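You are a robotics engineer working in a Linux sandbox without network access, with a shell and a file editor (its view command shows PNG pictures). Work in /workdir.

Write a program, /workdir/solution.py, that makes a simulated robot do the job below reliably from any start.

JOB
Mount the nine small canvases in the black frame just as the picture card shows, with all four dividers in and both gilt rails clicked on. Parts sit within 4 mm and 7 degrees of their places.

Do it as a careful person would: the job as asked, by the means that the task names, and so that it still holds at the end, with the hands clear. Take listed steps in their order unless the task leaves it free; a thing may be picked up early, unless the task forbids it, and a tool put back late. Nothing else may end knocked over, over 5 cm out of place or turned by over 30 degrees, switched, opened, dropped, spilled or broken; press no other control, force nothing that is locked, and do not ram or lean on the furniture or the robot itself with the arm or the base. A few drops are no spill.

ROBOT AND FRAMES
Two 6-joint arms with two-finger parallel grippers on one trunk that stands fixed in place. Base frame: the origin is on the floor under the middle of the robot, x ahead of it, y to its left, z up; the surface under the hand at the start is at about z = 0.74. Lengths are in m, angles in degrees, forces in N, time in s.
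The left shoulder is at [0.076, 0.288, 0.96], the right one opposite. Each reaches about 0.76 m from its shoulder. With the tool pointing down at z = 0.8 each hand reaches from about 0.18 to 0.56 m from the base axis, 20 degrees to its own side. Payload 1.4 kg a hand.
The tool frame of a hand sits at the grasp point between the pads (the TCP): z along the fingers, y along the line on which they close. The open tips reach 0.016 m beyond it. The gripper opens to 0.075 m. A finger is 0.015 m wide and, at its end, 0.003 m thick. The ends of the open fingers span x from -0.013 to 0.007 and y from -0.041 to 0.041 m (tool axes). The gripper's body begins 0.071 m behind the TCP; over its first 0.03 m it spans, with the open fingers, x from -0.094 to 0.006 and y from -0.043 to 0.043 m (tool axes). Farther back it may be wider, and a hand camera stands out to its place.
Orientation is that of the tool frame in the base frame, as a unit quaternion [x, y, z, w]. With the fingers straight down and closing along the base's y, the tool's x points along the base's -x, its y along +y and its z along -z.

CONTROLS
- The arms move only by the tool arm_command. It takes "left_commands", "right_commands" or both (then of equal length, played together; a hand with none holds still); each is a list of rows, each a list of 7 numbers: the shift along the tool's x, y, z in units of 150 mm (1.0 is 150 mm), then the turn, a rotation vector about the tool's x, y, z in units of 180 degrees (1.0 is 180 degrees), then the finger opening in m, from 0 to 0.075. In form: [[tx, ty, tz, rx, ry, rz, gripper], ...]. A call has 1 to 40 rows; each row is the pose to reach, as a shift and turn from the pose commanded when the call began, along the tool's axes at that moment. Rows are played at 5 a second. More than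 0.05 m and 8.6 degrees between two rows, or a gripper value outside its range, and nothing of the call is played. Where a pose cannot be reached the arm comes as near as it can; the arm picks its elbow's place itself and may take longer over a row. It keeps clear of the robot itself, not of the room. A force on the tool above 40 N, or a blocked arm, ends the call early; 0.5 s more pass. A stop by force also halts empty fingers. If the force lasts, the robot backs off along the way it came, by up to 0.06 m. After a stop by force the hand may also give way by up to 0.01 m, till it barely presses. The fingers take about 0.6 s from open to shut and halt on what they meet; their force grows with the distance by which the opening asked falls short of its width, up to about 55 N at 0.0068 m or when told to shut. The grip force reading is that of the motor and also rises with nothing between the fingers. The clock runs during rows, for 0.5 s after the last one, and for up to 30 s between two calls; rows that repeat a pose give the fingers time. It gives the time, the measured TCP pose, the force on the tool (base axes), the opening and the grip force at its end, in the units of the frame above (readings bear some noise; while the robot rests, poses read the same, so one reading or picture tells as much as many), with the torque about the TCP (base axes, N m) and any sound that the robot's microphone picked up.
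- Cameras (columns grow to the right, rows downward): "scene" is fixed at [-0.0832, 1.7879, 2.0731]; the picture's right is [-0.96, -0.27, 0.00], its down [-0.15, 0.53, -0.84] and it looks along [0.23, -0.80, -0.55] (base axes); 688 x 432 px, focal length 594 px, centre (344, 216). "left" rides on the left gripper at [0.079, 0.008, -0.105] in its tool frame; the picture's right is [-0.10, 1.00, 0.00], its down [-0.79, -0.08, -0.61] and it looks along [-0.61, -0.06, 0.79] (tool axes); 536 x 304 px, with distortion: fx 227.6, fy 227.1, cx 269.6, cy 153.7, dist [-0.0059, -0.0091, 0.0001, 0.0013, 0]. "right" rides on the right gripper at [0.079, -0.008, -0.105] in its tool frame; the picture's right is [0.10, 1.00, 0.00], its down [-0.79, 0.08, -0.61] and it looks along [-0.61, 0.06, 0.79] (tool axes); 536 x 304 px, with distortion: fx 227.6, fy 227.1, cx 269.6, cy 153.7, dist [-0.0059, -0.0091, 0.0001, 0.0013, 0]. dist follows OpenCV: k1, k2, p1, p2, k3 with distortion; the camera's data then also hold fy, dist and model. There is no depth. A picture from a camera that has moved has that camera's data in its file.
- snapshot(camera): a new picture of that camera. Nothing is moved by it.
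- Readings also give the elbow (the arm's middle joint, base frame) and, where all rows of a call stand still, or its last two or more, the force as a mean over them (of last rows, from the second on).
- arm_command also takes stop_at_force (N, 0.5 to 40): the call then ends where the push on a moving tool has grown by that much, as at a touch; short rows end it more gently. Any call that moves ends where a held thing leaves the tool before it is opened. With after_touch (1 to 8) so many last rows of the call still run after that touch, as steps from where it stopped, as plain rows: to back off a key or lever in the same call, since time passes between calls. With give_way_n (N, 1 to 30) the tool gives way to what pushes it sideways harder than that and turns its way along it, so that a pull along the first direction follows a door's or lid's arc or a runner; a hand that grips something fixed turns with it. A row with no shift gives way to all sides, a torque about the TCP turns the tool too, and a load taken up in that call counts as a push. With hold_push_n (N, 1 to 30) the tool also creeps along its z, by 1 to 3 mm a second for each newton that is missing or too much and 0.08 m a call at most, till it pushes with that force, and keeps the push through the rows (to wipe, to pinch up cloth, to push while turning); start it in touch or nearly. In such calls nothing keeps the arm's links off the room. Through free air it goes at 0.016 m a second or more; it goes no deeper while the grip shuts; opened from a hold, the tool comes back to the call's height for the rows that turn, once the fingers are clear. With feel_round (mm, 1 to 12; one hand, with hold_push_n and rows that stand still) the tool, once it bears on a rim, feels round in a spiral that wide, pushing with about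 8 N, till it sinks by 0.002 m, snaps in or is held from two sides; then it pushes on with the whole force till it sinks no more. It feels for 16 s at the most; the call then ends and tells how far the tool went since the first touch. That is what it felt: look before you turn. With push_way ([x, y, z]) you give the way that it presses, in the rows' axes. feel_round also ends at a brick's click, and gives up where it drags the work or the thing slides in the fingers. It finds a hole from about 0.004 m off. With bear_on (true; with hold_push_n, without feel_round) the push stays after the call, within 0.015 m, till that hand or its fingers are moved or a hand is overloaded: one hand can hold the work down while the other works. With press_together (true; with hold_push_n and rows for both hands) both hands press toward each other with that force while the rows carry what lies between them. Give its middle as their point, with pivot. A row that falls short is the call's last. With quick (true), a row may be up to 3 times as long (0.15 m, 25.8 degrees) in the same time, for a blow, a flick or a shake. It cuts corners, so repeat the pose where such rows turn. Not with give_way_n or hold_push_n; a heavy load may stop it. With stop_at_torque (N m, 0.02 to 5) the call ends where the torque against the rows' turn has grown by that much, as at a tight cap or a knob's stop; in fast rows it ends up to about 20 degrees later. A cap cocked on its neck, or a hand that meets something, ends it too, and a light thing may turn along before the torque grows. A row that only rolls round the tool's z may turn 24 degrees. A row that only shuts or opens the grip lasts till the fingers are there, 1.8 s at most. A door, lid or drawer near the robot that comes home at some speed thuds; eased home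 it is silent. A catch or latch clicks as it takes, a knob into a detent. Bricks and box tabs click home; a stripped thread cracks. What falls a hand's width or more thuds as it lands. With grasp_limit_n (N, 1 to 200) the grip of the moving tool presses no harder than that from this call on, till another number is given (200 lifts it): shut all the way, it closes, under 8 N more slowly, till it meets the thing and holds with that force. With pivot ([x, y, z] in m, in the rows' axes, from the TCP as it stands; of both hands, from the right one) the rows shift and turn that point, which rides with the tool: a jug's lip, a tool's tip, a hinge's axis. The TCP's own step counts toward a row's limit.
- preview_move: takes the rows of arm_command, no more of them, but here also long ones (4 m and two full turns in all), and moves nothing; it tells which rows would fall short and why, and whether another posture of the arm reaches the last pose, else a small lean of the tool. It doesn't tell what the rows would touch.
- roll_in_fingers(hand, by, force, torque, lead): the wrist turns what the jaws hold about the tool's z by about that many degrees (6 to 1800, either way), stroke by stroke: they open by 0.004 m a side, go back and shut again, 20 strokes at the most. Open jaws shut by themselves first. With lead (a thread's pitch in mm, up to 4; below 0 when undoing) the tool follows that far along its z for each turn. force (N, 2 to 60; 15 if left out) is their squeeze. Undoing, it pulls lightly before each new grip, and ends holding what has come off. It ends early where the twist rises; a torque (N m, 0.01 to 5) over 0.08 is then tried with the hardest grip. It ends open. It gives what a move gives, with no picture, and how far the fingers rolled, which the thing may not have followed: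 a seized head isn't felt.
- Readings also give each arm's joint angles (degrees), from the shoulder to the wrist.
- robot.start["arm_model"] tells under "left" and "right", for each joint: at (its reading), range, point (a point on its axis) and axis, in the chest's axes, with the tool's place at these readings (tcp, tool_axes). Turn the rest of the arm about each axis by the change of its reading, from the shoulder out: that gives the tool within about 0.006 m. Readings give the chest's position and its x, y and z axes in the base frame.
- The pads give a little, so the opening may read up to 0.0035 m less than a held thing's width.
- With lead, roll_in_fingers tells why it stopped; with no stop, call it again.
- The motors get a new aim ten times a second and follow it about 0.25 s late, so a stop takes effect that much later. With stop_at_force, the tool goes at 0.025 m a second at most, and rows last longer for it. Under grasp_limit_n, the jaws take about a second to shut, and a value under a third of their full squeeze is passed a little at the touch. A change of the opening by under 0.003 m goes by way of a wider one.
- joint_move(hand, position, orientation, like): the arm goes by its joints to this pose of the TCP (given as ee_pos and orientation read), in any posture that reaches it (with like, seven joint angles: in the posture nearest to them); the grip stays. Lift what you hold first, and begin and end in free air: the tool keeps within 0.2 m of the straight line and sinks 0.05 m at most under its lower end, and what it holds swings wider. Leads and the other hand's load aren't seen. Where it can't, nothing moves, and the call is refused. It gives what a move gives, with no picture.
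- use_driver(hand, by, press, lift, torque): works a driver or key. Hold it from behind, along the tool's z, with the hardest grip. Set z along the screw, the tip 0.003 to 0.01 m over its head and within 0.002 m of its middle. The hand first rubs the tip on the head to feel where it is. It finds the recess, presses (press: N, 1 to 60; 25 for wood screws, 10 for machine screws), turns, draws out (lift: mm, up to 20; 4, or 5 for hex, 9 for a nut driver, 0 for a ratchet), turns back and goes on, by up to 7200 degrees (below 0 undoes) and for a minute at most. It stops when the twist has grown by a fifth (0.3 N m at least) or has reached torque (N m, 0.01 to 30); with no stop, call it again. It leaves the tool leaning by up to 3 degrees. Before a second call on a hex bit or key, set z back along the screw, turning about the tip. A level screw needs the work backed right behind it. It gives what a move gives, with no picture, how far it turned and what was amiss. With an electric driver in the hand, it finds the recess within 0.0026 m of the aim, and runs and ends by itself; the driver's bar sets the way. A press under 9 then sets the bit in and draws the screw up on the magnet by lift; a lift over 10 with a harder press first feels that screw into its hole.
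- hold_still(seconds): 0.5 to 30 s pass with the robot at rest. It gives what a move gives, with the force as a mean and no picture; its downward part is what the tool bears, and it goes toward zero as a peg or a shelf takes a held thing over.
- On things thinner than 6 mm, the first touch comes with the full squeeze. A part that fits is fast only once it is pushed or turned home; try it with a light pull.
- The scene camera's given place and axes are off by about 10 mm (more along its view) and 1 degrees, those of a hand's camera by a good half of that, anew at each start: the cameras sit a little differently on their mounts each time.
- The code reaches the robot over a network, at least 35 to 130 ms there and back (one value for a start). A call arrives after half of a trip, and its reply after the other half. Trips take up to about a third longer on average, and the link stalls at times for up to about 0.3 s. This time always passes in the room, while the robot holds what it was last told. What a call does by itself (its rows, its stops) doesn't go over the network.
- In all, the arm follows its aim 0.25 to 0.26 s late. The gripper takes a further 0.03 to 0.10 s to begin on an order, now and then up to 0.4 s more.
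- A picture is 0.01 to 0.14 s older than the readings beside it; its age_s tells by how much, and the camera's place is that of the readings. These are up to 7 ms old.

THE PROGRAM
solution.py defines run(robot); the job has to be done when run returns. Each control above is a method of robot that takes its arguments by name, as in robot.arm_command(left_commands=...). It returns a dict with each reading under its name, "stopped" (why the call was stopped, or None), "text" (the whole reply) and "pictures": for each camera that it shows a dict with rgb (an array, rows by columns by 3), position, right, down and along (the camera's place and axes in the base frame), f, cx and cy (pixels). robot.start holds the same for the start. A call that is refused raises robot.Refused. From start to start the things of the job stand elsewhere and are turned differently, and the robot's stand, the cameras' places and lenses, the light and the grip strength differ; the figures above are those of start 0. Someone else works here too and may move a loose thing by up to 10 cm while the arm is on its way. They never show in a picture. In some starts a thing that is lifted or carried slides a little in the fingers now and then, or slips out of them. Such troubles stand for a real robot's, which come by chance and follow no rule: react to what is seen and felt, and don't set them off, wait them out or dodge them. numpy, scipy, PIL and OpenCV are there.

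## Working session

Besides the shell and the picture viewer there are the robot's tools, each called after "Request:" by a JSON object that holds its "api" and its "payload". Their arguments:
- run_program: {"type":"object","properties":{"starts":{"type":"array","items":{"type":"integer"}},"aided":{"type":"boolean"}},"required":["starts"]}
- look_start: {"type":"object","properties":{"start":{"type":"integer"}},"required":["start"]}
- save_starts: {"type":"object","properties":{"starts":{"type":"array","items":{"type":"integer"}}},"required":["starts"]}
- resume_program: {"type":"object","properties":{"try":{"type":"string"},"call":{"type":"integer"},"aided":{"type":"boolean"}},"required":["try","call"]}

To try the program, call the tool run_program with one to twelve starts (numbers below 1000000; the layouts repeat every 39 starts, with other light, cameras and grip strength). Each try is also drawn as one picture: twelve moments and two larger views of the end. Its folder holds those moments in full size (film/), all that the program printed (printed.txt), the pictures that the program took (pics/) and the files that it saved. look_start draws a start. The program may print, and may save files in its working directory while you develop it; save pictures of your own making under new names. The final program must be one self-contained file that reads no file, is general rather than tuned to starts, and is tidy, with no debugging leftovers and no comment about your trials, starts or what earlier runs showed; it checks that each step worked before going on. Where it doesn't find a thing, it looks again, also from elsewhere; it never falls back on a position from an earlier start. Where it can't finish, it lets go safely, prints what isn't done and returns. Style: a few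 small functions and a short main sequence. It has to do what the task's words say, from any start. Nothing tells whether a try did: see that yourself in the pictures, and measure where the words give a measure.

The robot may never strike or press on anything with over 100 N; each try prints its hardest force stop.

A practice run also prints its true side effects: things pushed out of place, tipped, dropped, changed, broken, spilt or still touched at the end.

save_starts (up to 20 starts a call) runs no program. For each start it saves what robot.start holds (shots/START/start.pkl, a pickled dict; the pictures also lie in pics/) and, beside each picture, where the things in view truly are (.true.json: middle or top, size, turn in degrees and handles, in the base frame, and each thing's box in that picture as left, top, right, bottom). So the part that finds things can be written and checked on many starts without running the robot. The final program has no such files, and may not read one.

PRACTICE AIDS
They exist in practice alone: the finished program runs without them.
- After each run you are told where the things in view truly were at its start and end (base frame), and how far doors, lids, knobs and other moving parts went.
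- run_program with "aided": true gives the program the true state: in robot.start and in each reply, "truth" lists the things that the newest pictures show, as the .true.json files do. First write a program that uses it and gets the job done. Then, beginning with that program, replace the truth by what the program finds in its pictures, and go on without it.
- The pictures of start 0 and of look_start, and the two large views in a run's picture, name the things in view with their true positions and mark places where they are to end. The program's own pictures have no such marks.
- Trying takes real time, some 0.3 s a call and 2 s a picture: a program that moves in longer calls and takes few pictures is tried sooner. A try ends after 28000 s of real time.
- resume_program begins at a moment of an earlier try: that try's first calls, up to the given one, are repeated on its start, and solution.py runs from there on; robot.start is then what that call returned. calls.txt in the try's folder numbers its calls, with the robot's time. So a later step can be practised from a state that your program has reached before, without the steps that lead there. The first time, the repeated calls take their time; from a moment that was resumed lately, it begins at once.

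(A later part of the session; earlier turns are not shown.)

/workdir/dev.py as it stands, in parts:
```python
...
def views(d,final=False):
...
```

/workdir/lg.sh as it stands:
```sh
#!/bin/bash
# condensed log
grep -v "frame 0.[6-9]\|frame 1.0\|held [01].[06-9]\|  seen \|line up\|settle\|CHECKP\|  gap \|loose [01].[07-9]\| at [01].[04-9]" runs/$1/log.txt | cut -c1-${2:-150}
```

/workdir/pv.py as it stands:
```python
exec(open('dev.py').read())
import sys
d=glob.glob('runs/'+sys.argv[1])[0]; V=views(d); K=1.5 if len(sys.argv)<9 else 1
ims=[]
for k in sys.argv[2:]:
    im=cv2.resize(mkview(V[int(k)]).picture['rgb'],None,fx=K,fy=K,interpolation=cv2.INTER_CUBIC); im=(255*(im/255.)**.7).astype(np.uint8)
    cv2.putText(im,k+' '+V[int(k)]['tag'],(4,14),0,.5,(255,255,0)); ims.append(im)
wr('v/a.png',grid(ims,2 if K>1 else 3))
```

Request:
{"api": "run_program", "payload": {"starts": [5,6,8,11,13,14,15,17,19,22,30,37], "aided": true}}

```text
start 5: the program ran to its end; ended at 1277 s after 572 calls; force stops 0; side effects: none; picture: runs/033_start5/film.png
truly, at the start (base frame, m): floater frame middle [0.368, -0.053, 0.751], turned -91.0 degrees; short divider middle [0.407, 0.258, 0.757], turned -83.0 degrees; long divider middle [0.413, 0.214, 0.757], turned -83.0 degrees; short divider middle [0.418, 0.17, 0.757], turned -83.0 degrees; long divider middle [0.424, 0.127, 0.757], turned -83.0 degrees; moon canvas middle [0.403, -0.494, 0.751], turned 6.0 degrees; cloud canvas middle [0.219, -0.409, 0.751], turned -52.0 degrees; bird canvas middle [0.348, -0.412, 0.751], turned 106.0 degrees; mountain canvas middle [0.55, -0.194, 0.751], turned 1.0 degrees; sun canvas middle [0.55, -0.318, 0.751], turned 140.0 degrees; barn canvas middle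 [0.367, -0.317, 0.751], turned -26.0 degrees; lake canvas middle [0.676, -0.416, 0.751], turned 97.0 degrees; tree canvas middle [0.452, -0.27, 0.751], turned 78.0 degrees; field canvas middle [0.271, -0.322, 0.751], turned -40.0 degrees; gilt rail middle [0.335, 0.343, 0.747], turned -85.0 degrees; gilt rail middle [0.436, 0.447, 0.747], turned 101.0 degrees
truly, at the end (base frame, m): floater frame middle [0.364, -0.05, 0.751], turned -91.0 degrees; short divider middle [0.363, -0.082, 0.751], turned -91.0 degrees; long divider middle [0.396, -0.05, 0.751], turned 179.0 degrees; short divider middle [0.365, -0.017, 0.751], turned -91.0 degrees; long divider middle [0.331, -0.049, 0.751], turned 179.0 degrees; moon canvas middle [0.431, 0.014, 0.757], turned -91.0 degrees; cloud canvas middle [0.43, -0.051, 0.757], turned -91.0 degrees; bird canvas middle [0.427, -0.118, 0.757], turned -91.0 degrees; mountain canvas middle [0.364, 0.015, 0.757], turned -91.0 degrees; sun canvas middle [0.363, -0.049, 0.757], turned -91.0 degrees; barn canvas middle [0.363, -0.115, 0.757], turned -91.0 degrees; lake canvas middle [0.299, 0.016, 0.757], turned -91.0 degrees; tree canvas middle [0.298, -0.049, 0.757], turned -91.0 degrees; field canvas middle [0.296, -0.113, 0.757], turned -91.0 degrees; gilt rail middle [0.366, 0.058, 0.763], turned -91.0 degrees; gilt rail middle [0.362, -0.158, 0.763], turned -91.0 degrees
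Trouble: the gilt rail is not in the fingers
All parts are mounted.

start 6: the program ran to its end; ended at 1324 s after 567 calls; force stops 0; side effects: none; picture: runs/033_start6/film.png
truly, at the start (base frame, m): floater frame middle [0.476, -0.047, 0.751], turned 171.0 degrees; short divider middle [0.37, 0.342, 0.757], turned -89.0 degrees; long divider middle [0.371, 0.298, 0.757], turned -89.0 degrees; short divider middle [0.372, 0.254, 0.757], turned -89.0 degrees; long divider middle [0.373, 0.21, 0.757], turned -89.0 degrees; moon canvas middle [0.278, -0.015, 0.751], turned -92.0 degrees; cloud canvas middle [0.426, -0.383, 0.751], turned -83.0 degrees; bird canvas middle [0.5, -0.392, 0.751], turned -87.0 degrees; mountain canvas middle [0.579, -0.267, 0.751], turned -136.0 degrees; sun canvas middle [0.325, -0.398, 0.751], turned 172.0 degrees; barn canvas middle [0.374, -0.287, 0.751], turned 141.0 degrees; lake canvas middle [0.59, -0.383, 0.751], turned -82.0 degrees; tree canvas middle [0.29, -0.301, 0.751], turned 172.0 degrees; field canvas middle [0.271, -0.176, 0.751], turned -139.0 degrees; gilt rail middle [0.441, 0.137, 0.747], turned 97.0 degrees; gilt rail middle [0.615, 0.444, 0.747], turned -39.0 degrees
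truly, at the end (base frame, m): floater frame middle [0.385, -0.03, 0.751], turned 170.0 degrees; short divider middle [0.417, -0.036, 0.751], turned 170.0 degrees; long divider middle [0.38, -0.062, 0.751], turned -100.0 degrees; short divider middle [0.353, -0.024, 0.751], turned 170.0 degrees; long divider middle [0.391, 0.002, 0.751], turned -100.0 degrees; moon canvas middle [0.439, -0.105, 0.757], turned 170.0 degrees; cloud canvas middle [0.374, -0.095, 0.757], turned 169.0 degrees; bird canvas middle [0.309, -0.084, 0.757], turned 170.0 degrees; mountain canvas middle [0.45, -0.042, 0.757], turned 170.0 degrees; sun canvas middle [0.385, -0.031, 0.757], turned 170.0 degrees; barn canvas middle [0.321, -0.02, 0.757], turned 170.0 degrees; lake canvas middle [0.46, 0.022, 0.757], turned 170.0 degrees; tree canvas middle [0.397, 0.034, 0.757], turned 170.0 degrees; field canvas middle [0.334, 0.045, 0.757], turned 170.0 degrees; gilt rail middle [0.279, -0.011, 0.763], turned -10.0 degrees; gilt rail middle [0.492, -0.049, 0.763], turned 170.0 degrees
All parts are mounted.

start 8: the program ran to its end; ended at 419 s after 201 calls; force stops 0; side effects: none; picture: runs/033_start8/film.png
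truly, at the start (base frame, m): floater frame middle [0.392, 0.069, 0.751], turned -86.0 degrees; short divider middle [0.438, 0.366, 0.757], turned -90.0 degrees; long divider middle [0.438, 0.322, 0.757], turned -90.0 degrees; short divider middle [0.438, 0.278, 0.757], turned -90.0 degrees; long divider middle [0.438, 0.234, 0.757], turned -90.0 degrees; moon canvas middle [0.607, -0.253, 0.751], turned -135.0 degrees; cloud canvas middle [0.402, -0.229, 0.751], turned 14.0 degrees; bird canvas middle [0.371, -0.114, 0.751], turned -70.0 degrees; mountain canvas middle [0.51, -0.27, 0.751], turned -12.0 degrees; sun canvas middle [0.364, -0.312, 0.751], turned 113.0 degrees; barn canvas middle [0.271, -0.162, 0.751], turned -56.0 degrees; lake canvas middle [0.596, -0.099, 0.751], turned 161.0 degrees; tree canvas middle [0.453, -0.103, 0.751], turned -179.0 degrees; field canvas middle [0.551, -0.37, 0.751], turned -114.0 degrees; gilt rail middle [0.426, 0.434, 0.747], turned -90.0 degrees; gilt rail middle [0.434, 0.516, 0.747], turned -114.0 degrees
truly, at the end (base frame, m): floater frame middle [0.392, 0.071, 0.751], turned -86.0 degrees; short divider middle [0.437, 0.366, 0.757], turned -90.0 degrees; long divider middle [0.436, 0.322, 0.757], turned -90.0 degrees; short divider middle [0.298, 0.3, 0.745], turned -176.0 degrees; long divider middle [0.436, 0.234, 0.757], turned -90.0 degrees; moon canvas middle [0.607, -0.253, 0.751], turned -135.0 degrees; cloud canvas middle [0.402, -0.229, 0.751], turned 14.0 degrees; bird canvas middle [0.371, -0.114, 0.751], turned -70.0 degrees; mountain canvas middle [0.51, -0.27, 0.751], turned -12.0 degrees; sun canvas middle [0.364, -0.312, 0.751], turned 113.0 degrees; barn canvas middle [0.271, -0.162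, 0.751], turned -56.0 degrees; tree canvas middle [0.453, -0.103, 0.751], turned -179.0 degrees; field canvas middle [0.551, -0.37, 0.751], turned -114.0 degrees; gilt rail middle [0.426, 0.434, 0.747], turned -90.0 degrees; gilt rail middle [0.434, 0.516, 0.747], turned -114.0 degrees; rimmed roller middle [0.41, -0.51, 0.767], turned -90.0 degrees
Stopped: a grey divider is not found
Not mounted: grey divider, grey divider, white divider, white divider, moon canvas, cloud canvas, bird canvas, mountain canvas, sun canvas, barn canvas, lake canvas, tree canvas, field canvas, gilt rail, gilt rail

start 11: the program ran to its end; ended at 1785 s after 769 calls; force stops 0; side effects: none; picture: runs/033_start11/film.png
truly, at the start (base frame, m): floater frame middle [0.438, 0.015, 0.751], turned -90.0 degrees; short divider middle [0.447, 0.309, 0.757], turned -93.0 degrees; long divider middle [0.445, 0.265, 0.757], turned -93.0 degrees; short divider middle [0.443, 0.221, 0.757], turned -93.0 degrees; long divider middle [0.441, 0.177, 0.757], turned -93.0 degrees; moon canvas middle [0.517, -0.295, 0.751], turned 144.0 degrees; cloud canvas middle [0.374, -0.306, 0.751], turned -20.0 degrees; bird canvas middle [0.261, -0.01, 0.751], turned 101.0 degrees; mountain canvas middle [0.494, -0.414, 0.751], turned 161.0 degrees; sun canvas middle [0.265, -0.295, 0.751], turned 19.0 degrees; barn canvas middle [0.399, -0.179, 0.751], turned 109.0 degrees; lake canvas middle [0.637, -0.338, 0.751], turned -133.0 degrees; tree canvas middle [0.541, -0.186, 0.751], turned 5.0 degrees; field canvas middle [0.305, -0.158, 0.751], turned -48.0 degrees; gilt rail middle [0.393, 0.378, 0.747], turned -89.0 degrees; gilt rail middle [0.523, 0.428, 0.747], turned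 87.0 degrees
truly, at the end (base frame, m): floater frame middle [0.433, 0.017, 0.751], turned -91.0 degrees; short divider middle [0.432, -0.015, 0.751], turned -91.0 degrees; long divider middle [0.466, 0.016, 0.751], turned 179.0 degrees; short divider middle [0.434, 0.05, 0.751], turned -91.0 degrees; long divider middle [0.401, 0.018, 0.751], turned 179.0 degrees; moon canvas middle [0.499, 0.083, 0.757], turned -91.0 degrees; cloud canvas middle [0.499, 0.016, 0.757], turned -91.0 degrees; bird canvas middle [0.497, -0.049, 0.757], turned -91.0 degrees; mountain canvas middle [0.434, 0.082, 0.757], turned -91.0 degrees; sun canvas middle [0.433, 0.017, 0.757], turned -91.0 degrees; barn canvas middle [0.431, -0.048, 0.757], turned -91.0 degrees; lake canvas middle [0.369, 0.083, 0.757], turned -91.0 degrees; tree canvas middle [0.367, 0.018, 0.757], turned -92.0 degrees; field canvas middle [0.366, -0.046, 0.757], turned -91.0 degrees; gilt rail middle [0.436, 0.125, 0.763], turned -91.0 degrees; gilt rail middle [0.431, -0.091, 0.763], turned 89.0 degrees
All parts are mounted.

start 13: the program ran to its end; ended at 1782 s after 761 calls; force stops 0; side effects: none; picture: runs/033_start13/film.png
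truly, at the start (base frame, m): floater frame middle [0.445, 0.026, 0.751], turned 91.0 degrees; short divider middle [0.438, 0.316, 0.757], turned -90.0 degrees; long divider middle [0.438, 0.272, 0.757], turned -90.0 degrees; short divider middle [0.438, 0.228, 0.757], turned -90.0 degrees; long divider middle [0.438, 0.184, 0.757], turned -90.0 degrees; moon canvas middle [0.641, -0.292, 0.751], turned -114.0 degrees; cloud canvas middle [0.606, -0.43, 0.751], turned 108.0 degrees; bird canvas middle [0.429, -0.164, 0.751], turned 109.0 degrees; mountain canvas middle [0.327, -0.347, 0.751], turned -75.0 degrees; sun canvas middle [0.303, -0.157, 0.751], turned -89.0 degrees; barn canvas middle [0.46, -0.412, 0.751], turned 103.0 degrees; lake canvas middle [0.553, -0.218, 0.751], turned -149.0 degrees; tree canvas middle [0.256, -0.262, 0.751], turned -74.0 degrees; field canvas middle [0.451, -0.313, 0.751], turned 22.0 degrees; gilt rail middle [0.597, 0.381, 0.747], turned 81.0 degrees; gilt rail middle [0.435, 0.468, 0.747], turned -111.0 degrees
truly, at the end (base frame, m): floater frame middle [0.395, 0.018, 0.751], turned 93.0 degrees; short divider middle [0.393, 0.05, 0.751], turned -87.0 degrees; long divider middle [0.427, 0.019, 0.751], turned -177.0 degrees; short divider middle [0.397, -0.015, 0.751], turned -87.0 degrees; long divider middle [0.362, 0.016, 0.751], turned -177.0 degrees; moon canvas middle [0.332, -0.051, 0.757], turned 92.0 degrees; cloud canvas middle [0.329, 0.013, 0.757], turned 94.0 degrees; bird canvas middle [0.324, 0.078, 0.757], turned 93.0 degrees; mountain canvas middle [0.398, -0.048, 0.757], turned 93.0 degrees; sun canvas middle [0.394, 0.017, 0.757], turned 93.0 degrees; barn canvas middle [0.39, 0.083, 0.757],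 turned 93.0 degrees; lake canvas middle [0.464, -0.045, 0.757], turned 94.0 degrees; tree canvas middle [0.46, 0.022, 0.757], turned 93.0 degrees; field canvas middle [0.456, 0.088, 0.757], turned 93.0 degrees; gilt rail middle [0.326, 0.376, 0.747], turned -176.0 degrees; gilt rail middle [0.388, 0.125, 0.763], turned -86.0 degrees
Stopped: the frame is not found
Not mounted: gilt rail

start 14: the program ran to its end; ended at 1840 s after 766 calls; force stops 0; side effects: none; picture: runs/033_start14/film.png
truly, at the start (base frame, m): floater frame middle [0.474, -0.09, 0.751], turned -88.0 degrees; short divider middle [0.533, 0.216, 0.757], turned -89.0 degrees; long divider middle [0.534, 0.172, 0.757], turned -89.0 degrees; short divider middle [0.535, 0.128, 0.757], turned -89.0 degrees; long divider middle [0.535, 0.084, 0.757], turned -89.0 degrees; moon canvas middle [0.495, -0.459, 0.751], turned -135.0 degrees; cloud canvas middle [0.409, -0.495, 0.751], turned -11.0 degrees; bird canvas middle [0.453, -0.272, 0.751], turned -1.0 degrees; mountain canvas middle [0.725, -0.402, 0.751], turned 40.0 degrees; sun canvas middle [0.699, -0.497, 0.751], turned -131.0 degrees; barn canvas middle [0.366, -0.35, 0.751], turned -51.0 degrees; lake canvas middle [0.466, -0.373, 0.751], turned 110.0 degrees; tree canvas middle [0.652, -0.297, 0.751], turned 164.0 degrees; field canvas middle [0.652, -0.054, 0.751], turned -12.0 degrees; gilt rail middle [0.564, 0.269, 0.747], turned -93.0 degrees; gilt rail middle [0.427, 0.341, 0.747], turned -100.0 degrees
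truly, at the end (base frame, m): floater frame middle [0.412, -0.078, 0.751], turned -87.0 degrees; short divider middle [0.413, -0.11, 0.751], turned -87.0 degrees; long divider middle [0.445, -0.076, 0.751], turned -177.0 degrees; short divider middle [0.41, -0.045, 0.751], turned -87.0 degrees; long divider middle [0.378, -0.079, 0.751], turned -177.0 degrees; moon canvas middle [0.474, -0.008, 0.757], turned -86.0 degrees; cloud canvas middle [0.477, -0.075, 0.757], turned -86.0 degrees; bird canvas middle [0.481, -0.14, 0.757], turned -87.0 degrees; mountain canvas middle [0.407, -0.011, 0.757], turned -87.0 degrees; sun canvas middle [0.41, -0.078, 0.757], turned -87.0 degrees; barn canvas middle [0.415, -0.143, 0.757], turned -87.0 degrees; lake canvas middle [0.342, -0.017, 0.757], turned -87.0 degrees; tree canvas middle [0.345, -0.082, 0.757], turned -87.0 degrees; field canvas middle [0.348, -0.146, 0.757], turned -87.0 degrees; gilt rail middle [0.417, -0.186, 0.763], turned 93.0 degrees; gilt rail middle [0.406, 0.03, 0.763], turned -87.0 degrees
All parts are mounted.

start 15: the program ran to its end; ended at 1592 s after 722 calls; force stops 1, the hardest at 40 N; side effects: none; picture: runs/033_start15/film.png
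truly, at the start (base frame, m): floater frame middle [0.462, -0.134, 0.751], turned -85.0 degrees; short divider middle [0.392, 0.175, 0.757], turned -88.0 degrees; long divider middle [0.394, 0.131, 0.757], turned -88.0 degrees; short divider middle [0.396, 0.087, 0.757], turned -88.0 degrees; long divider middle [0.398, 0.043, 0.757], turned -88.0 degrees; moon canvas middle [0.474, -0.462, 0.751], turned 119.0 degrees; cloud canvas middle [0.332, -0.583, 0.751], turned 78.0 degrees; bird canvas middle [0.596, -0.318, 0.751], turned 40.0 degrees; mountain canvas middle [0.709, -0.472, 0.751], turned 66.0 degrees; sun canvas middle [0.278, -0.416, 0.751], turned -56.0 degrees; barn canvas middle [0.403, -0.363, 0.751], turned -70.0 degrees; lake canvas middle [0.508, -0.566, 0.751], turned 29.0 degrees; tree canvas middle [0.27, -0.198, 0.751], turned -92.0 degrees; field canvas middle [0.485, -0.361, 0.751], turned -148.0 degrees; gilt rail middle [0.416, 0.315, 0.747], turned 83.0 degrees; gilt rail middle [0.55, 0.24, 0.747], turned 85.0 degrees
truly, at the end (base frame, m): floater frame middle [0.391, -0.138, 0.751], turned -85.0 degrees; short divider middle [0.394, -0.171, 0.751], turned 95.0 degrees; long divider middle [0.423, -0.136, 0.751], turned 5.0 degrees; short divider middle [0.388, -0.106, 0.751], turned -85.0 degrees; long divider middle [0.358, -0.141, 0.751], turned 5.0 degrees; moon canvas middle [0.451, -0.068, 0.757], turned -86.0 degrees; cloud canvas middle [0.456, -0.134, 0.757], turned -85.0 degrees; bird canvas middle [0.461, -0.2, 0.757], turned -85.0 degrees; mountain canvas middle [0.385, -0.074, 0.757], turned -86.0 degrees; sun canvas middle [0.391, -0.139, 0.757], turned -85.0 degrees; barn canvas middle [0.395, -0.205, 0.757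], turned -85.0 degrees; lake canvas middle [0.319, -0.08, 0.757], turned -85.0 degrees; tree canvas middle [0.326, -0.144, 0.757], turned -86.0 degrees; field canvas middle [0.33, -0.208, 0.757], turned -85.0 degrees; gilt rail middle [0.381, -0.031, 0.763], turned 95.0 degrees; gilt rail middle [0.4, -0.246, 0.763], turned -85.0 degrees
Trouble: the right arm is stopped: stopped in row 17 (right hand): the force on the tool passed its limit at 40 N (the readings are from after the stop); the commanded pose is now the measured one
All parts are mounted.

start 17: the program ran to its end; ended at 438 s after 230 calls; force stops 0; side effects: none; picture: runs/033_start17/film.png
truly, at the start (base frame, m): floater frame middle [0.438, -0.085, 0.751], turned -90.0 degrees; short divider middle [0.356, 0.217, 0.757], turned -94.0 degrees; long divider middle [0.353, 0.173, 0.757], turned -94.0 degrees; short divider middle [0.35, 0.129, 0.757], turned -94.0 degrees; long divider middle [0.346, 0.085, 0.757], turned -94.0 degrees; moon canvas middle [0.659, -0.441, 0.751], turned -75.0 degrees; cloud canvas middle [0.62, -0.302, 0.751], turned 137.0 degrees; bird canvas middle [0.314, -0.455, 0.751], turned -24.0 degrees; mountain canvas middle [0.42, -0.369, 0.751], turned -65.0 degrees; sun canvas middle [0.332, -0.26, 0.751], turned -81.0 degrees; barn canvas middle [0.576, -0.416, 0.751], turned 136.0 degrees; lake canvas middle [0.421, -0.458, 0.751], turned 125.0 degrees; tree canvas middle [0.467, -0.267, 0.751], turned 73.0 degrees; field canvas middle [0.282, -0.342, 0.751], turned -122.0 degrees; gilt rail middle [0.445, 0.291, 0.747], turned -89.0 degrees; gilt rail middle [0.405, 0.391, 0.747], turned 105.0 degrees
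truly, at the end (base frame, m): floater frame middle [0.438, -0.085, 0.751], turned -90.0 degrees; short divider middle [0.351, 0.203, 0.757], turned -89.0 degrees; long divider middle [0.35, 0.161, 0.757], turned -92.0 degrees; short divider middle [0.33, 0.249, 0.759], turned -135.0 degrees; long divider middle [0.468, 0.175, 0.76], turned -134.0 degrees; moon canvas middle [0.659, -0.441, 0.751], turned -75.0 degrees; cloud canvas middle [0.62, -0.302, 0.751], turned 137.0 degrees; bird canvas middle [0.314, -0.455, 0.751], turned -24.0 degrees; mountain canvas middle [0.42, -0.369, 0.751], turned -65.0 degrees; sun canvas middle [0.332, -0.26, 0.751], turned -81.0 degrees; barn canvas middle [0.576, -0.416, 0.751], turned 136.0 degrees; lake canvas middle [0.421, -0.458, 0.751], turned 125.0 degrees; tree canvas middle [0.467, -0.267, 0.751], turned 73.0 degrees; field canvas middle [0.282, -0.342, 0.751], turned -122.0 degrees; gilt rail middle [0.445, 0.291, 0.747], turned -89.0 degrees; gilt rail middle [0.405, 0.391, 0.747], turned 105.0 degrees
Stopped: a grey divider is not found
Not mounted: grey divider, grey divider, white divider, white divider, moon canvas, cloud canvas, bird canvas, mountain canvas, sun canvas, barn canvas, lake canvas, tree canvas, field canvas, gilt rail, gilt rail

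start 19: the program ran to its end; ended at 1701 s after 720 calls; force stops 0; side effects: none; picture: runs/033_start19/film.png
truly, at the start (base frame, m): floater frame middle [0.457, 0.074, 0.751], turned -90.0 degrees; short divider middle [0.438, 0.366, 0.757], turned -90.0 degrees; long divider middle [0.438, 0.322, 0.757], turned -90.0 degrees; short divider middle [0.438, 0.278, 0.757], turned -90.0 degrees; long divider middle [0.438, 0.234, 0.757], turned -90.0 degrees; moon canvas middle [0.509, -0.135, 0.751], turned 162.0 degrees; cloud canvas middle [0.36, -0.374, 0.751], turned 100.0 degrees; bird canvas middle [0.29, -0.052, 0.751], turned 94.0 degrees; mountain canvas middle [0.691, -0.237, 0.751], turned -96.0 degrees; sun canvas middle [0.385, -0.126, 0.751], turned 176.0 degrees; barn canvas middle [0.48, -0.318, 0.751], turned -20.0 degrees; lake canvas middle [0.269, -0.186, 0.751], turned 0.0 degrees; tree canvas middle [0.512, -0.232, 0.751], turned -113.0 degrees; field canvas middle [0.367, -0.285, 0.751], turned -111.0 degrees; gilt rail middle [0.368, 0.424, 0.747], turned 88.0 degrees; gilt rail middle [0.388, 0.535, 0.747], turned -65.0 degrees
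truly, at the end (base frame, m): floater frame middle [0.389, 0.034, 0.751], turned -93.0 degrees; short divider middle [0.387, 0.002, 0.751], turned -93.0 degrees; long divider middle [0.422, 0.033, 0.751], turned 177.0 degrees; short divider middle [0.39, 0.067, 0.751], turned 88.0 degrees; long divider middle [0.356, 0.036, 0.751], turned 178.0 degrees; moon canvas middle [0.457, 0.098, 0.757], turned -93.0 degrees; cloud canvas middle [0.456, 0.031, 0.757], turned -92.0 degrees; bird canvas middle [0.451, -0.035, 0.757], turned -93.0 degrees; mountain canvas middle [0.39, 0.101, 0.757], turned -92.0 degrees; sun canvas middle [0.389, 0.034, 0.757], turned -93.0 degrees; barn canvas middle [0.385, -0.032, 0.757], turned -93.0 degrees; lake canvas middle [0.325, 0.102, 0.757], turned -93.0 degrees; tree canvas middle [0.324, 0.037, 0.757], turned -93.0 degrees; field canvas middle [0.32, -0.027, 0.757], turned -92.0 degrees; gilt rail middle [0.394, 0.142, 0.763], turned 87.0 degrees; gilt rail middle [0.384, -0.074, 0.763], turned -93.0 degrees
All parts are mounted.

start 22: the program ran to its end; ended at 1329 s after 589 calls; force stops 0; side effects: none; picture: runs/033_start22/film.png
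truly, at the start (base frame, m): floater frame middle [0.407, -0.145, 0.751], turned -91.0 degrees; short divider middle [0.435, 0.161, 0.757], turned -99.0 degrees; long divider middle [0.428, 0.118, 0.757], turned -99.0 degrees; short divider middle [0.421, 0.074, 0.757], turned -99.0 degrees; long divider middle [0.415, 0.031, 0.757], turned -99.0 degrees; moon canvas middle [0.427, -0.32, 0.751], turned 80.0 degrees; cloud canvas middle [0.423, -0.452, 0.751], turned -111.0 degrees; bird canvas middle [0.387, -0.538, 0.751], turned -125.0 degrees; mountain canvas middle [0.598, -0.466, 0.751], turned -165.0 degrees; sun canvas middle [0.234, -0.343, 0.751], turned 112.0 degrees; barn canvas middle [0.339, -0.318, 0.751], turned 65.0 degrees; lake canvas middle [0.588, -0.29, 0.751], turned 4.0 degrees; tree canvas middle [0.239, -0.555, 0.751], turned -133.0 degrees; field canvas middle [0.238, -0.109, 0.751], turned 179.0 degrees; gilt rail middle [0.344, 0.231, 0.747], turned -95.0 degrees; gilt rail middle [0.294, 0.325, 0.747], turned -102.0 degrees
truly, at the end (base frame, m): floater frame middle [0.404, -0.15, 0.751], turned -89.0 degrees; short divider middle [0.404, -0.182, 0.751], turned 91.0 degrees; short divider middle [0.403, -0.117, 0.751], turned -89.0 degrees; moon canvas middle [0.467, -0.083, 0.757], turned -89.0 degrees; cloud canvas middle [0.469, -0.148, 0.757], turned -89.0 degrees; bird canvas middle [0.47, -0.214, 0.757], turned -89.0 degrees; mountain canvas middle [0.401, -0.084, 0.757], turned -89.0 degrees; sun canvas middle [0.403, -0.149, 0.757], turned -89.0 degrees; lake canvas middle [0.336, -0.087, 0.757], turned -89.0 degrees; tree canvas middle [0.338, -0.151, 0.757], turned -89.0 degrees; field canvas middle [0.338, -0.215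, 0.757], turned -89.0 degrees; gilt rail middle [0.402, -0.042, 0.763], turned -89.0 degrees; gilt rail middle [0.406, -0.258, 0.763], turned 91.0 degrees; canvas ledge middle [0.308, 0.51, 0.749], turned -90.0 degrees; top clamp middle [0.396, 0.51, 0.752], turned -90.0 degrees; rimmed roller middle [0.36, -0.71, 0.767], turned -90.0 degrees
All parts are mounted.

start 30: the program ran to its end; ended at 1348 s after 598 calls; force stops 0; side effects: none; picture: runs/033_start30/film.png
truly, at the start (base frame, m): floater frame middle [0.584, -0.089, 0.751], turned 2.0 degrees; short divider middle [0.535, 0.212, 0.757], turned -90.0 degrees; long divider middle [0.535, 0.168, 0.757], turned -90.0 degrees; short divider middle [0.535, 0.124, 0.757], turned -90.0 degrees; long divider middle [0.535, 0.08, 0.757], turned -90.0 degrees; moon canvas middle [0.678, -0.276, 0.751], turned 152.0 degrees; cloud canvas middle [0.461, -0.463, 0.751], turned 172.0 degrees; bird canvas middle [0.377, -0.171, 0.751], turned 170.0 degrees; mountain canvas middle [0.65, -0.531, 0.751], turned 172.0 degrees; sun canvas middle [0.432, -0.282, 0.751], turned 92.0 degrees; barn canvas middle [0.56, -0.301, 0.751], turned 137.0 degrees; lake canvas middle [0.555, -0.399, 0.751], turned 11.0 degrees; tree canvas middle [0.663, -0.362, 0.751], turned -5.0 degrees; field canvas middle [0.425, -0.357, 0.751], turned -103.0 degrees; gilt rail middle [0.578, 0.265, 0.747], turned -86.0 degrees; gilt rail middle [0.61, 0.37, 0.747], turned 77.0 degrees
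truly, at the end (base frame, m): floater frame middle [0.397, -0.092, 0.751], turned 1.0 degrees; short divider middle [0.43, -0.092, 0.751], turned -179.0 degrees; long divider middle [0.397, -0.126, 0.751], turned -89.0 degrees; short divider middle [0.364, -0.093, 0.751], turned -179.0 degrees; long divider middle [0.396, -0.06, 0.751], turned -89.0 degrees; moon canvas middle [0.331, -0.029, 0.757], turned 0.0 degrees; cloud canvas middle [0.396, -0.028, 0.757], turned 1.0 degrees; bird canvas middle [0.462, -0.027, 0.757], turned 1.0 degrees; mountain canvas middle [0.33, -0.094, 0.757], turned 1.0 degrees; sun canvas middle [0.397, -0.093, 0.757], turned 1.0 degrees; barn canvas middle [0.462, -0.092, 0.757], turned 1.0 degrees; lake canvas middle [0.332, -0.159, 0.757], turned 1.0 degrees; tree canvas middle [0.399, -0.159, 0.757], turned 1.0 degrees; field canvas middle [0.462, -0.157, 0.757], turned 1.0 degrees; gilt rail middle [0.505, -0.091, 0.763], turned 1.0 degrees; gilt rail middle [0.289, -0.094, 0.763], turned 1.0 degrees
Trouble: the fingers missed the gilt rail
All parts are mounted.

start 37: the program ran to its end; ended at 1485 s after 650 calls; force stops 0; side effects: none; picture: runs/033_start37/film.png
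truly, at the start (base frame, m): floater frame middle [0.388, -0.085, 0.751], turned -90.0 degrees; short divider middle [0.363, 0.21, 0.757], turned -88.0 degrees; long divider middle [0.365, 0.166, 0.757], turned -88.0 degrees; short divider middle [0.366, 0.122, 0.757], turned -88.0 degrees; long divider middle [0.367, 0.078, 0.757], turned -88.0 degrees; moon canvas middle [0.468, -0.305, 0.751], turned -48.0 degrees; cloud canvas middle [0.205, -0.31, 0.751], turned 178.0 degrees; bird canvas middle [0.363, -0.313, 0.751], turned -152.0 degrees; mountain canvas middle [0.409, -0.403, 0.751], turned 3.0 degrees; sun canvas middle [0.57, -0.12, 0.751], turned -90.0 degrees; barn canvas middle [0.535, -0.447, 0.751], turned 165.0 degrees; lake canvas middle [0.205, -0.426, 0.751], turned -28.0 degrees; tree canvas middle [0.327, -0.488, 0.751], turned -30.0 degrees; field canvas middle [0.203, -0.128, 0.751], turned 156.0 degrees; gilt rail middle [0.374, 0.258, 0.747], turned -91.0 degrees; gilt rail middle [0.307, 0.34, 0.747], turned -107.0 degrees
truly, at the end (base frame, m): floater frame middle [0.383, -0.083, 0.751], turned -90.0 degrees; short divider middle [0.383, -0.115, 0.751], turned -90.0 degrees; long divider middle [0.416, -0.083, 0.751], turned 180.0 degrees; short divider middle [0.383, -0.05, 0.751], turned -90.0 degrees; long divider middle [0.35, -0.083, 0.751], turned 0.0 degrees; moon canvas middle [0.449, -0.019, 0.757], turned -90.0 degrees; cloud canvas middle [0.449, -0.083, 0.757], turned -90.0 degrees; bird canvas middle [0.448, -0.149, 0.757], turned -89.0 degrees; mountain canvas middle [0.384, -0.018, 0.757], turned -90.0 degrees; sun canvas middle [0.382, -0.082, 0.757], turned -90.0 degrees; barn canvas middle [0.381, -0.15,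 0.757], turned -90.0 degrees; lake canvas middle [0.317, -0.018, 0.757], turned -90.0 degrees; tree canvas middle [0.316, -0.083, 0.757], turned -90.0 degrees; field canvas middle [0.317, -0.147, 0.757], turned -90.0 degrees; gilt rail middle [0.383, 0.025, 0.763], turned -90.0 degrees; gilt rail middle [0.383, -0.191, 0.763], turned 90.0 degrees
All parts are mounted.
```

```bash
cd /workdir && ./lg.sh 033_start8 160 | head -70
```

```text
   TEXT left left hand out of reach, approached as far as the arm can: row 7 (row 7: the arm would meet the robot's body; short by 0.023 m and 2.0 degrees)
    anchor left [0. 0. 0. 0. 0. 0.]
    anchored [-0.09 -0.24  0.18  0.03  0.01  0.11]
   TEXT left left hand out of reach, approached as far as the arm can: row 1 (row 1: the arm would meet the robot's body; short by 0.02 m and 2.0 degrees)
    anchor left [0. 0. 0. 0. 0. 0.]
    anchored [-0.1   0.19  0.05  0.    0.    0.  ]
calibrate left 8 0.58 [ 0.   -0.02 -0.42  2.79  0.83 -4.57] [392.24  64.01 740.     0.     0.   -85.9 ]
calibrate right 8 0.76 [ 0.    0.16  0.09  0.69  1.01 -2.36] [388.05  68.34 740.     0.     0.   -85.91]
card [0.89 0.95 0.83 0.93 0.9  0.94 0.84 0.96 0.74] [-0.17  0.22 -0.01 -0.03  0.01 -0.04  0.24 -0.14  0.66]
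  found white divider [433.2  316.77 752.29   0.06   0.08  90.05] 1.15 
  found white divider [433.49 229.08 752.11   0.    -0.    90.04] 1.13 
  found grey divider [434.31 362.96 750.99   0.39   0.23  90.2 ] 1.11 
  found grey divider [434.04 273.48 751.     0.36   0.35  90.26] 1.10 
  found gilt rail [431.07 515.   737.5    0.85  -1.18  66.  ] 0.99 
  found cloud canvas [ 399.55 -231.96  736.04   -0.32   -0.01   14.77] 0.98 
  found gilt rail [423.13 431.77 737.54   1.04  -0.59  89.98] 0.97 
  found barn canvas [ 265.33 -164.26  735.87   -0.21   -0.01  -55.29] 0.97 
  found tree canvas [ 451.25 -104.39  734.57   -0.04    0.49 -178.98] 0.97 
  found mountain canvas [ 511.84 -274.2   734.55   -0.24   -0.31  -11.95] 0.96 
  found moon canvas [ 605.7  -255.31  735.07   -0.07   -0.19 -133.92] 0.94 
  found lake canvas [596.21 -98.98 733.84  -0.2   -0.11 161.29] 0.93 
  found sun canvas [ 361.65 -316.11  736.53   -0.11    0.34  114.31] 0.91 
  found bird canvas [ 364.57 -114.95  735.57   -0.14    0.23  -69.68] 0.88 
  found field canvas [ 550.95 -372.41  737.53    0.31   -0.29 -113.28] 0.87 
126 PLAN grey divider 0.0 left side -90 lean 0 [434. 273. 751.  90.] [386. 101. 746.  94.] True 
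    dip 1.39 shown 1.00
    at 0.28 [ 1.5   0.05  1.1  -0.32 -0.19  0.07] T(3 1 2 tilt 0/0) n 37
    held 0.56 [ 0.    0.03  0.03  0.   -0.01  0.01] T(-1 5 2 tilt 10/10) n 40
   stroke 0 [ 1.32  1.65  6.68 -1.03  0.13 -0.36] [] TRUE(2 -0 z 0..10 yaw -1) n 41
    held 0.49 [ 0.61  0.01 -0.01  0.    0.03 -0.05] T(-0 5 -1 tilt 9/9) n 42
    held 0.48 [-0.01 -0.12 -0.02  0.    0.01 -0.1 ] T(-1 4 0 tilt 10/10) n 43
    held 0.51 [-0.05  0.14 -0.02  0.    0.03  0.13] T(-0 4 -0 tilt 10/10) n 44
   stroke 1 [ 1.47  1.59  6.86 -1.03  0.27 -0.7 ] [] TRUE(2 -0 z 0..10 yaw -1) n 45
   set down [-0.38 -2.62 -0.53 -0.64 -0.79  0.22]
230 PLAN grey divider 0.8 left side -90 lean 0 [296. 297. 740.   5.] [388.  99. 745.  94.] True 
    loose 0.33 [ 0.67 -0.06 -2.45 -0.02  0.03 -0.37] ends 0.78 T(2 3 2 tilt 0/0) n 46
  found white divider [434.63 234.54 752.65   0.05   0.05  90.32] 1.15 
  found white divider [392.35 321.53 752.71  -0.08  -0.09  90.39] 0.89 
  found grey divider [435.65 365.13 751.33  -0.06  -0.19  90.17] 1.03 
END cpu 56 calls 201
```

```bash
cd /workdir && ./lg.sh 033_start17 160 | head -70
```

```text
calibrate left 8 0.91 [ 0.    0.29  0.01 -1.02 -0.17  1.91] [438.58 -85.83 740.    -0.    -0.   -90.12]
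calibrate right 8 0.78 [ 0.   -0.11  0.47  2.96 -0.9  -0.45] [437.74 -79.86 740.     0.     0.   -89.79]
card [0.83 0.93 0.75 0.88 0.87 0.92 0.9  0.9  0.79] [-0.2   0.2  -0.01  0.03  0.17 -0.16  0.23  0.01  0.66]
  found white divider [344.16  85.42 750.31  -0.07   0.    85.16] 1.13 
  found tree canvas [ 467.2  -265.08  734.85   -0.02    0.32   73.5 ] 0.97 
  found cloud canvas [ 623.36 -299.38  737.7    -0.6     0.28  136.72] 0.97 
  found mountain canvas [ 420.27 -366.69  735.57   -0.01   -0.42  -64.29] 0.94 
  found barn canvas [ 579.29 -415.58  735.34   -0.88    0.17  136.02] 0.94 
  found bird canvas [ 313.43 -454.22  737.79   -0.48   -0.07  -23.58] 0.93 
  found lake canvas [ 421.14 -456.77  736.19    0.19    0.27  125.83] 0.93 
  found moon canvas [ 664.2  -441.86  735.68   -0.05   -0.55  -74.87] 0.92 
  found sun canvas [ 328.78 -258.37  735.07    0.04   -0.16  -80.81] 0.91 
  found grey divider [347.79 128.88 752.18   0.05  -0.15  84.86] 0.91 
  found field canvas [ 279.21 -339.3   740.96   -0.03    0.12 -121.68] 0.89 
  found white divider [341.26  88.83 738.89   0.01   0.1   86.68] 0.87 askew
  found grey divider [345.18 133.63 739.87  -0.05  -0.03  86.64] 0.77 askew
  found gilt rail [441.88 289.46 737.3    0.86  -0.5   90.2 ] 0.72 
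  found gilt rail [404.42 392.49 738.     0.91  -0.2  104.55] 0.69 
218 PLAN grey divider 11.3 left side -90 lean 0 [345. 134. 740.  87.] [324. 260. 740.  45.] False askew
    held 0.55 [ 0.44 -1.94  0.04  0.02  0.01 -1.33] T(7 -0 12 tilt 0/0) n 57
   set down [ 0.24 -2.4   2.03 -0.94 -0.45 -0.01]
245 PLAN white divider 12.2 left side -90 lean 0 [341.  89. 739.  87.] [464. 180. 740.  45.] False askew
    held 0.42 [ 0.02 -1.39  0.02  0.02  0.    0.17] T(7 1 13 tilt 1/1) n 59
   set down [ 1.1  -0.86  8.07 -0.44 -0.43  0.11]
  found white divider [351.66 164.76 749.77  -0.18  -0.2   87.97] 1.05 
  found white divider [463.48 177.2  741.31   0.58   0.29  48.96] 0.81 
  found grey divider [348.   207.11 751.33   0.02  -0.04  90.53] 0.48 askew
END cpu 56 calls 230
```

```bash
cd /workdir && python3 pv.py 033_start8 36 37 40 41 45 46 && cp v/a.png v/b.png && python3 - <<'E'
exec(open('/workdir/dev.py').read())
V=views('runs/033_start17'); print([(m['n'],m['tag'],m['arm'][0]) for m in V[22:62]])
E
python3 pv.py 033_start17 24 25 26 27 28 29 36 37 38 39 40 41
```

```text
[(22, 'card', 'r'), (23, 'card', 'l'), (24, 'survey', 'l'), (25, 'survey', 'l'), (26, 'survey', 'l'), (27, 'survey', 'l'), (28, 'survey', 'l'), (29, 'survey', 'l'), (30, 'survey', 'r'), (31, 'survey', 'r'), (32, 'survey', 'r'), (33, 'survey', 'r'), (34, 'survey', 'r'), (35, 'survey', 'r'), (36, 'locate', 'r'), (37, 'locate', 'l'), (38, 'locate', 'l'), (39, 'locate', 'l'), (40, 'locate', 'l'), (41, 'locate', 'l'), (42, 'locate', 'l'), (43, 'locate', 'l'), (44, 'locate', 'l'), (45, 'locate', 'r'), (46, 'locate', 'r'), (47, 'locate', 'r'), (48, 'locate', 'r'), (49, 'locate', 'r'), (50, 'locate', 'r'), (51, 'locate', 'l'), (52, 'locate', 'l'), (53, 'locate', 'l'), (54, 'locate', 'l'), (55, 'locate', 'l'), (56, 'pick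 grey divider', 'l'), (57, 'pick grey divider', 'l'), (58, 'pick white divider', 'l'), (59, 'pick white divider', 'l'), (60, 'locate', 'l'), (61, 'locate', 'l')]
```

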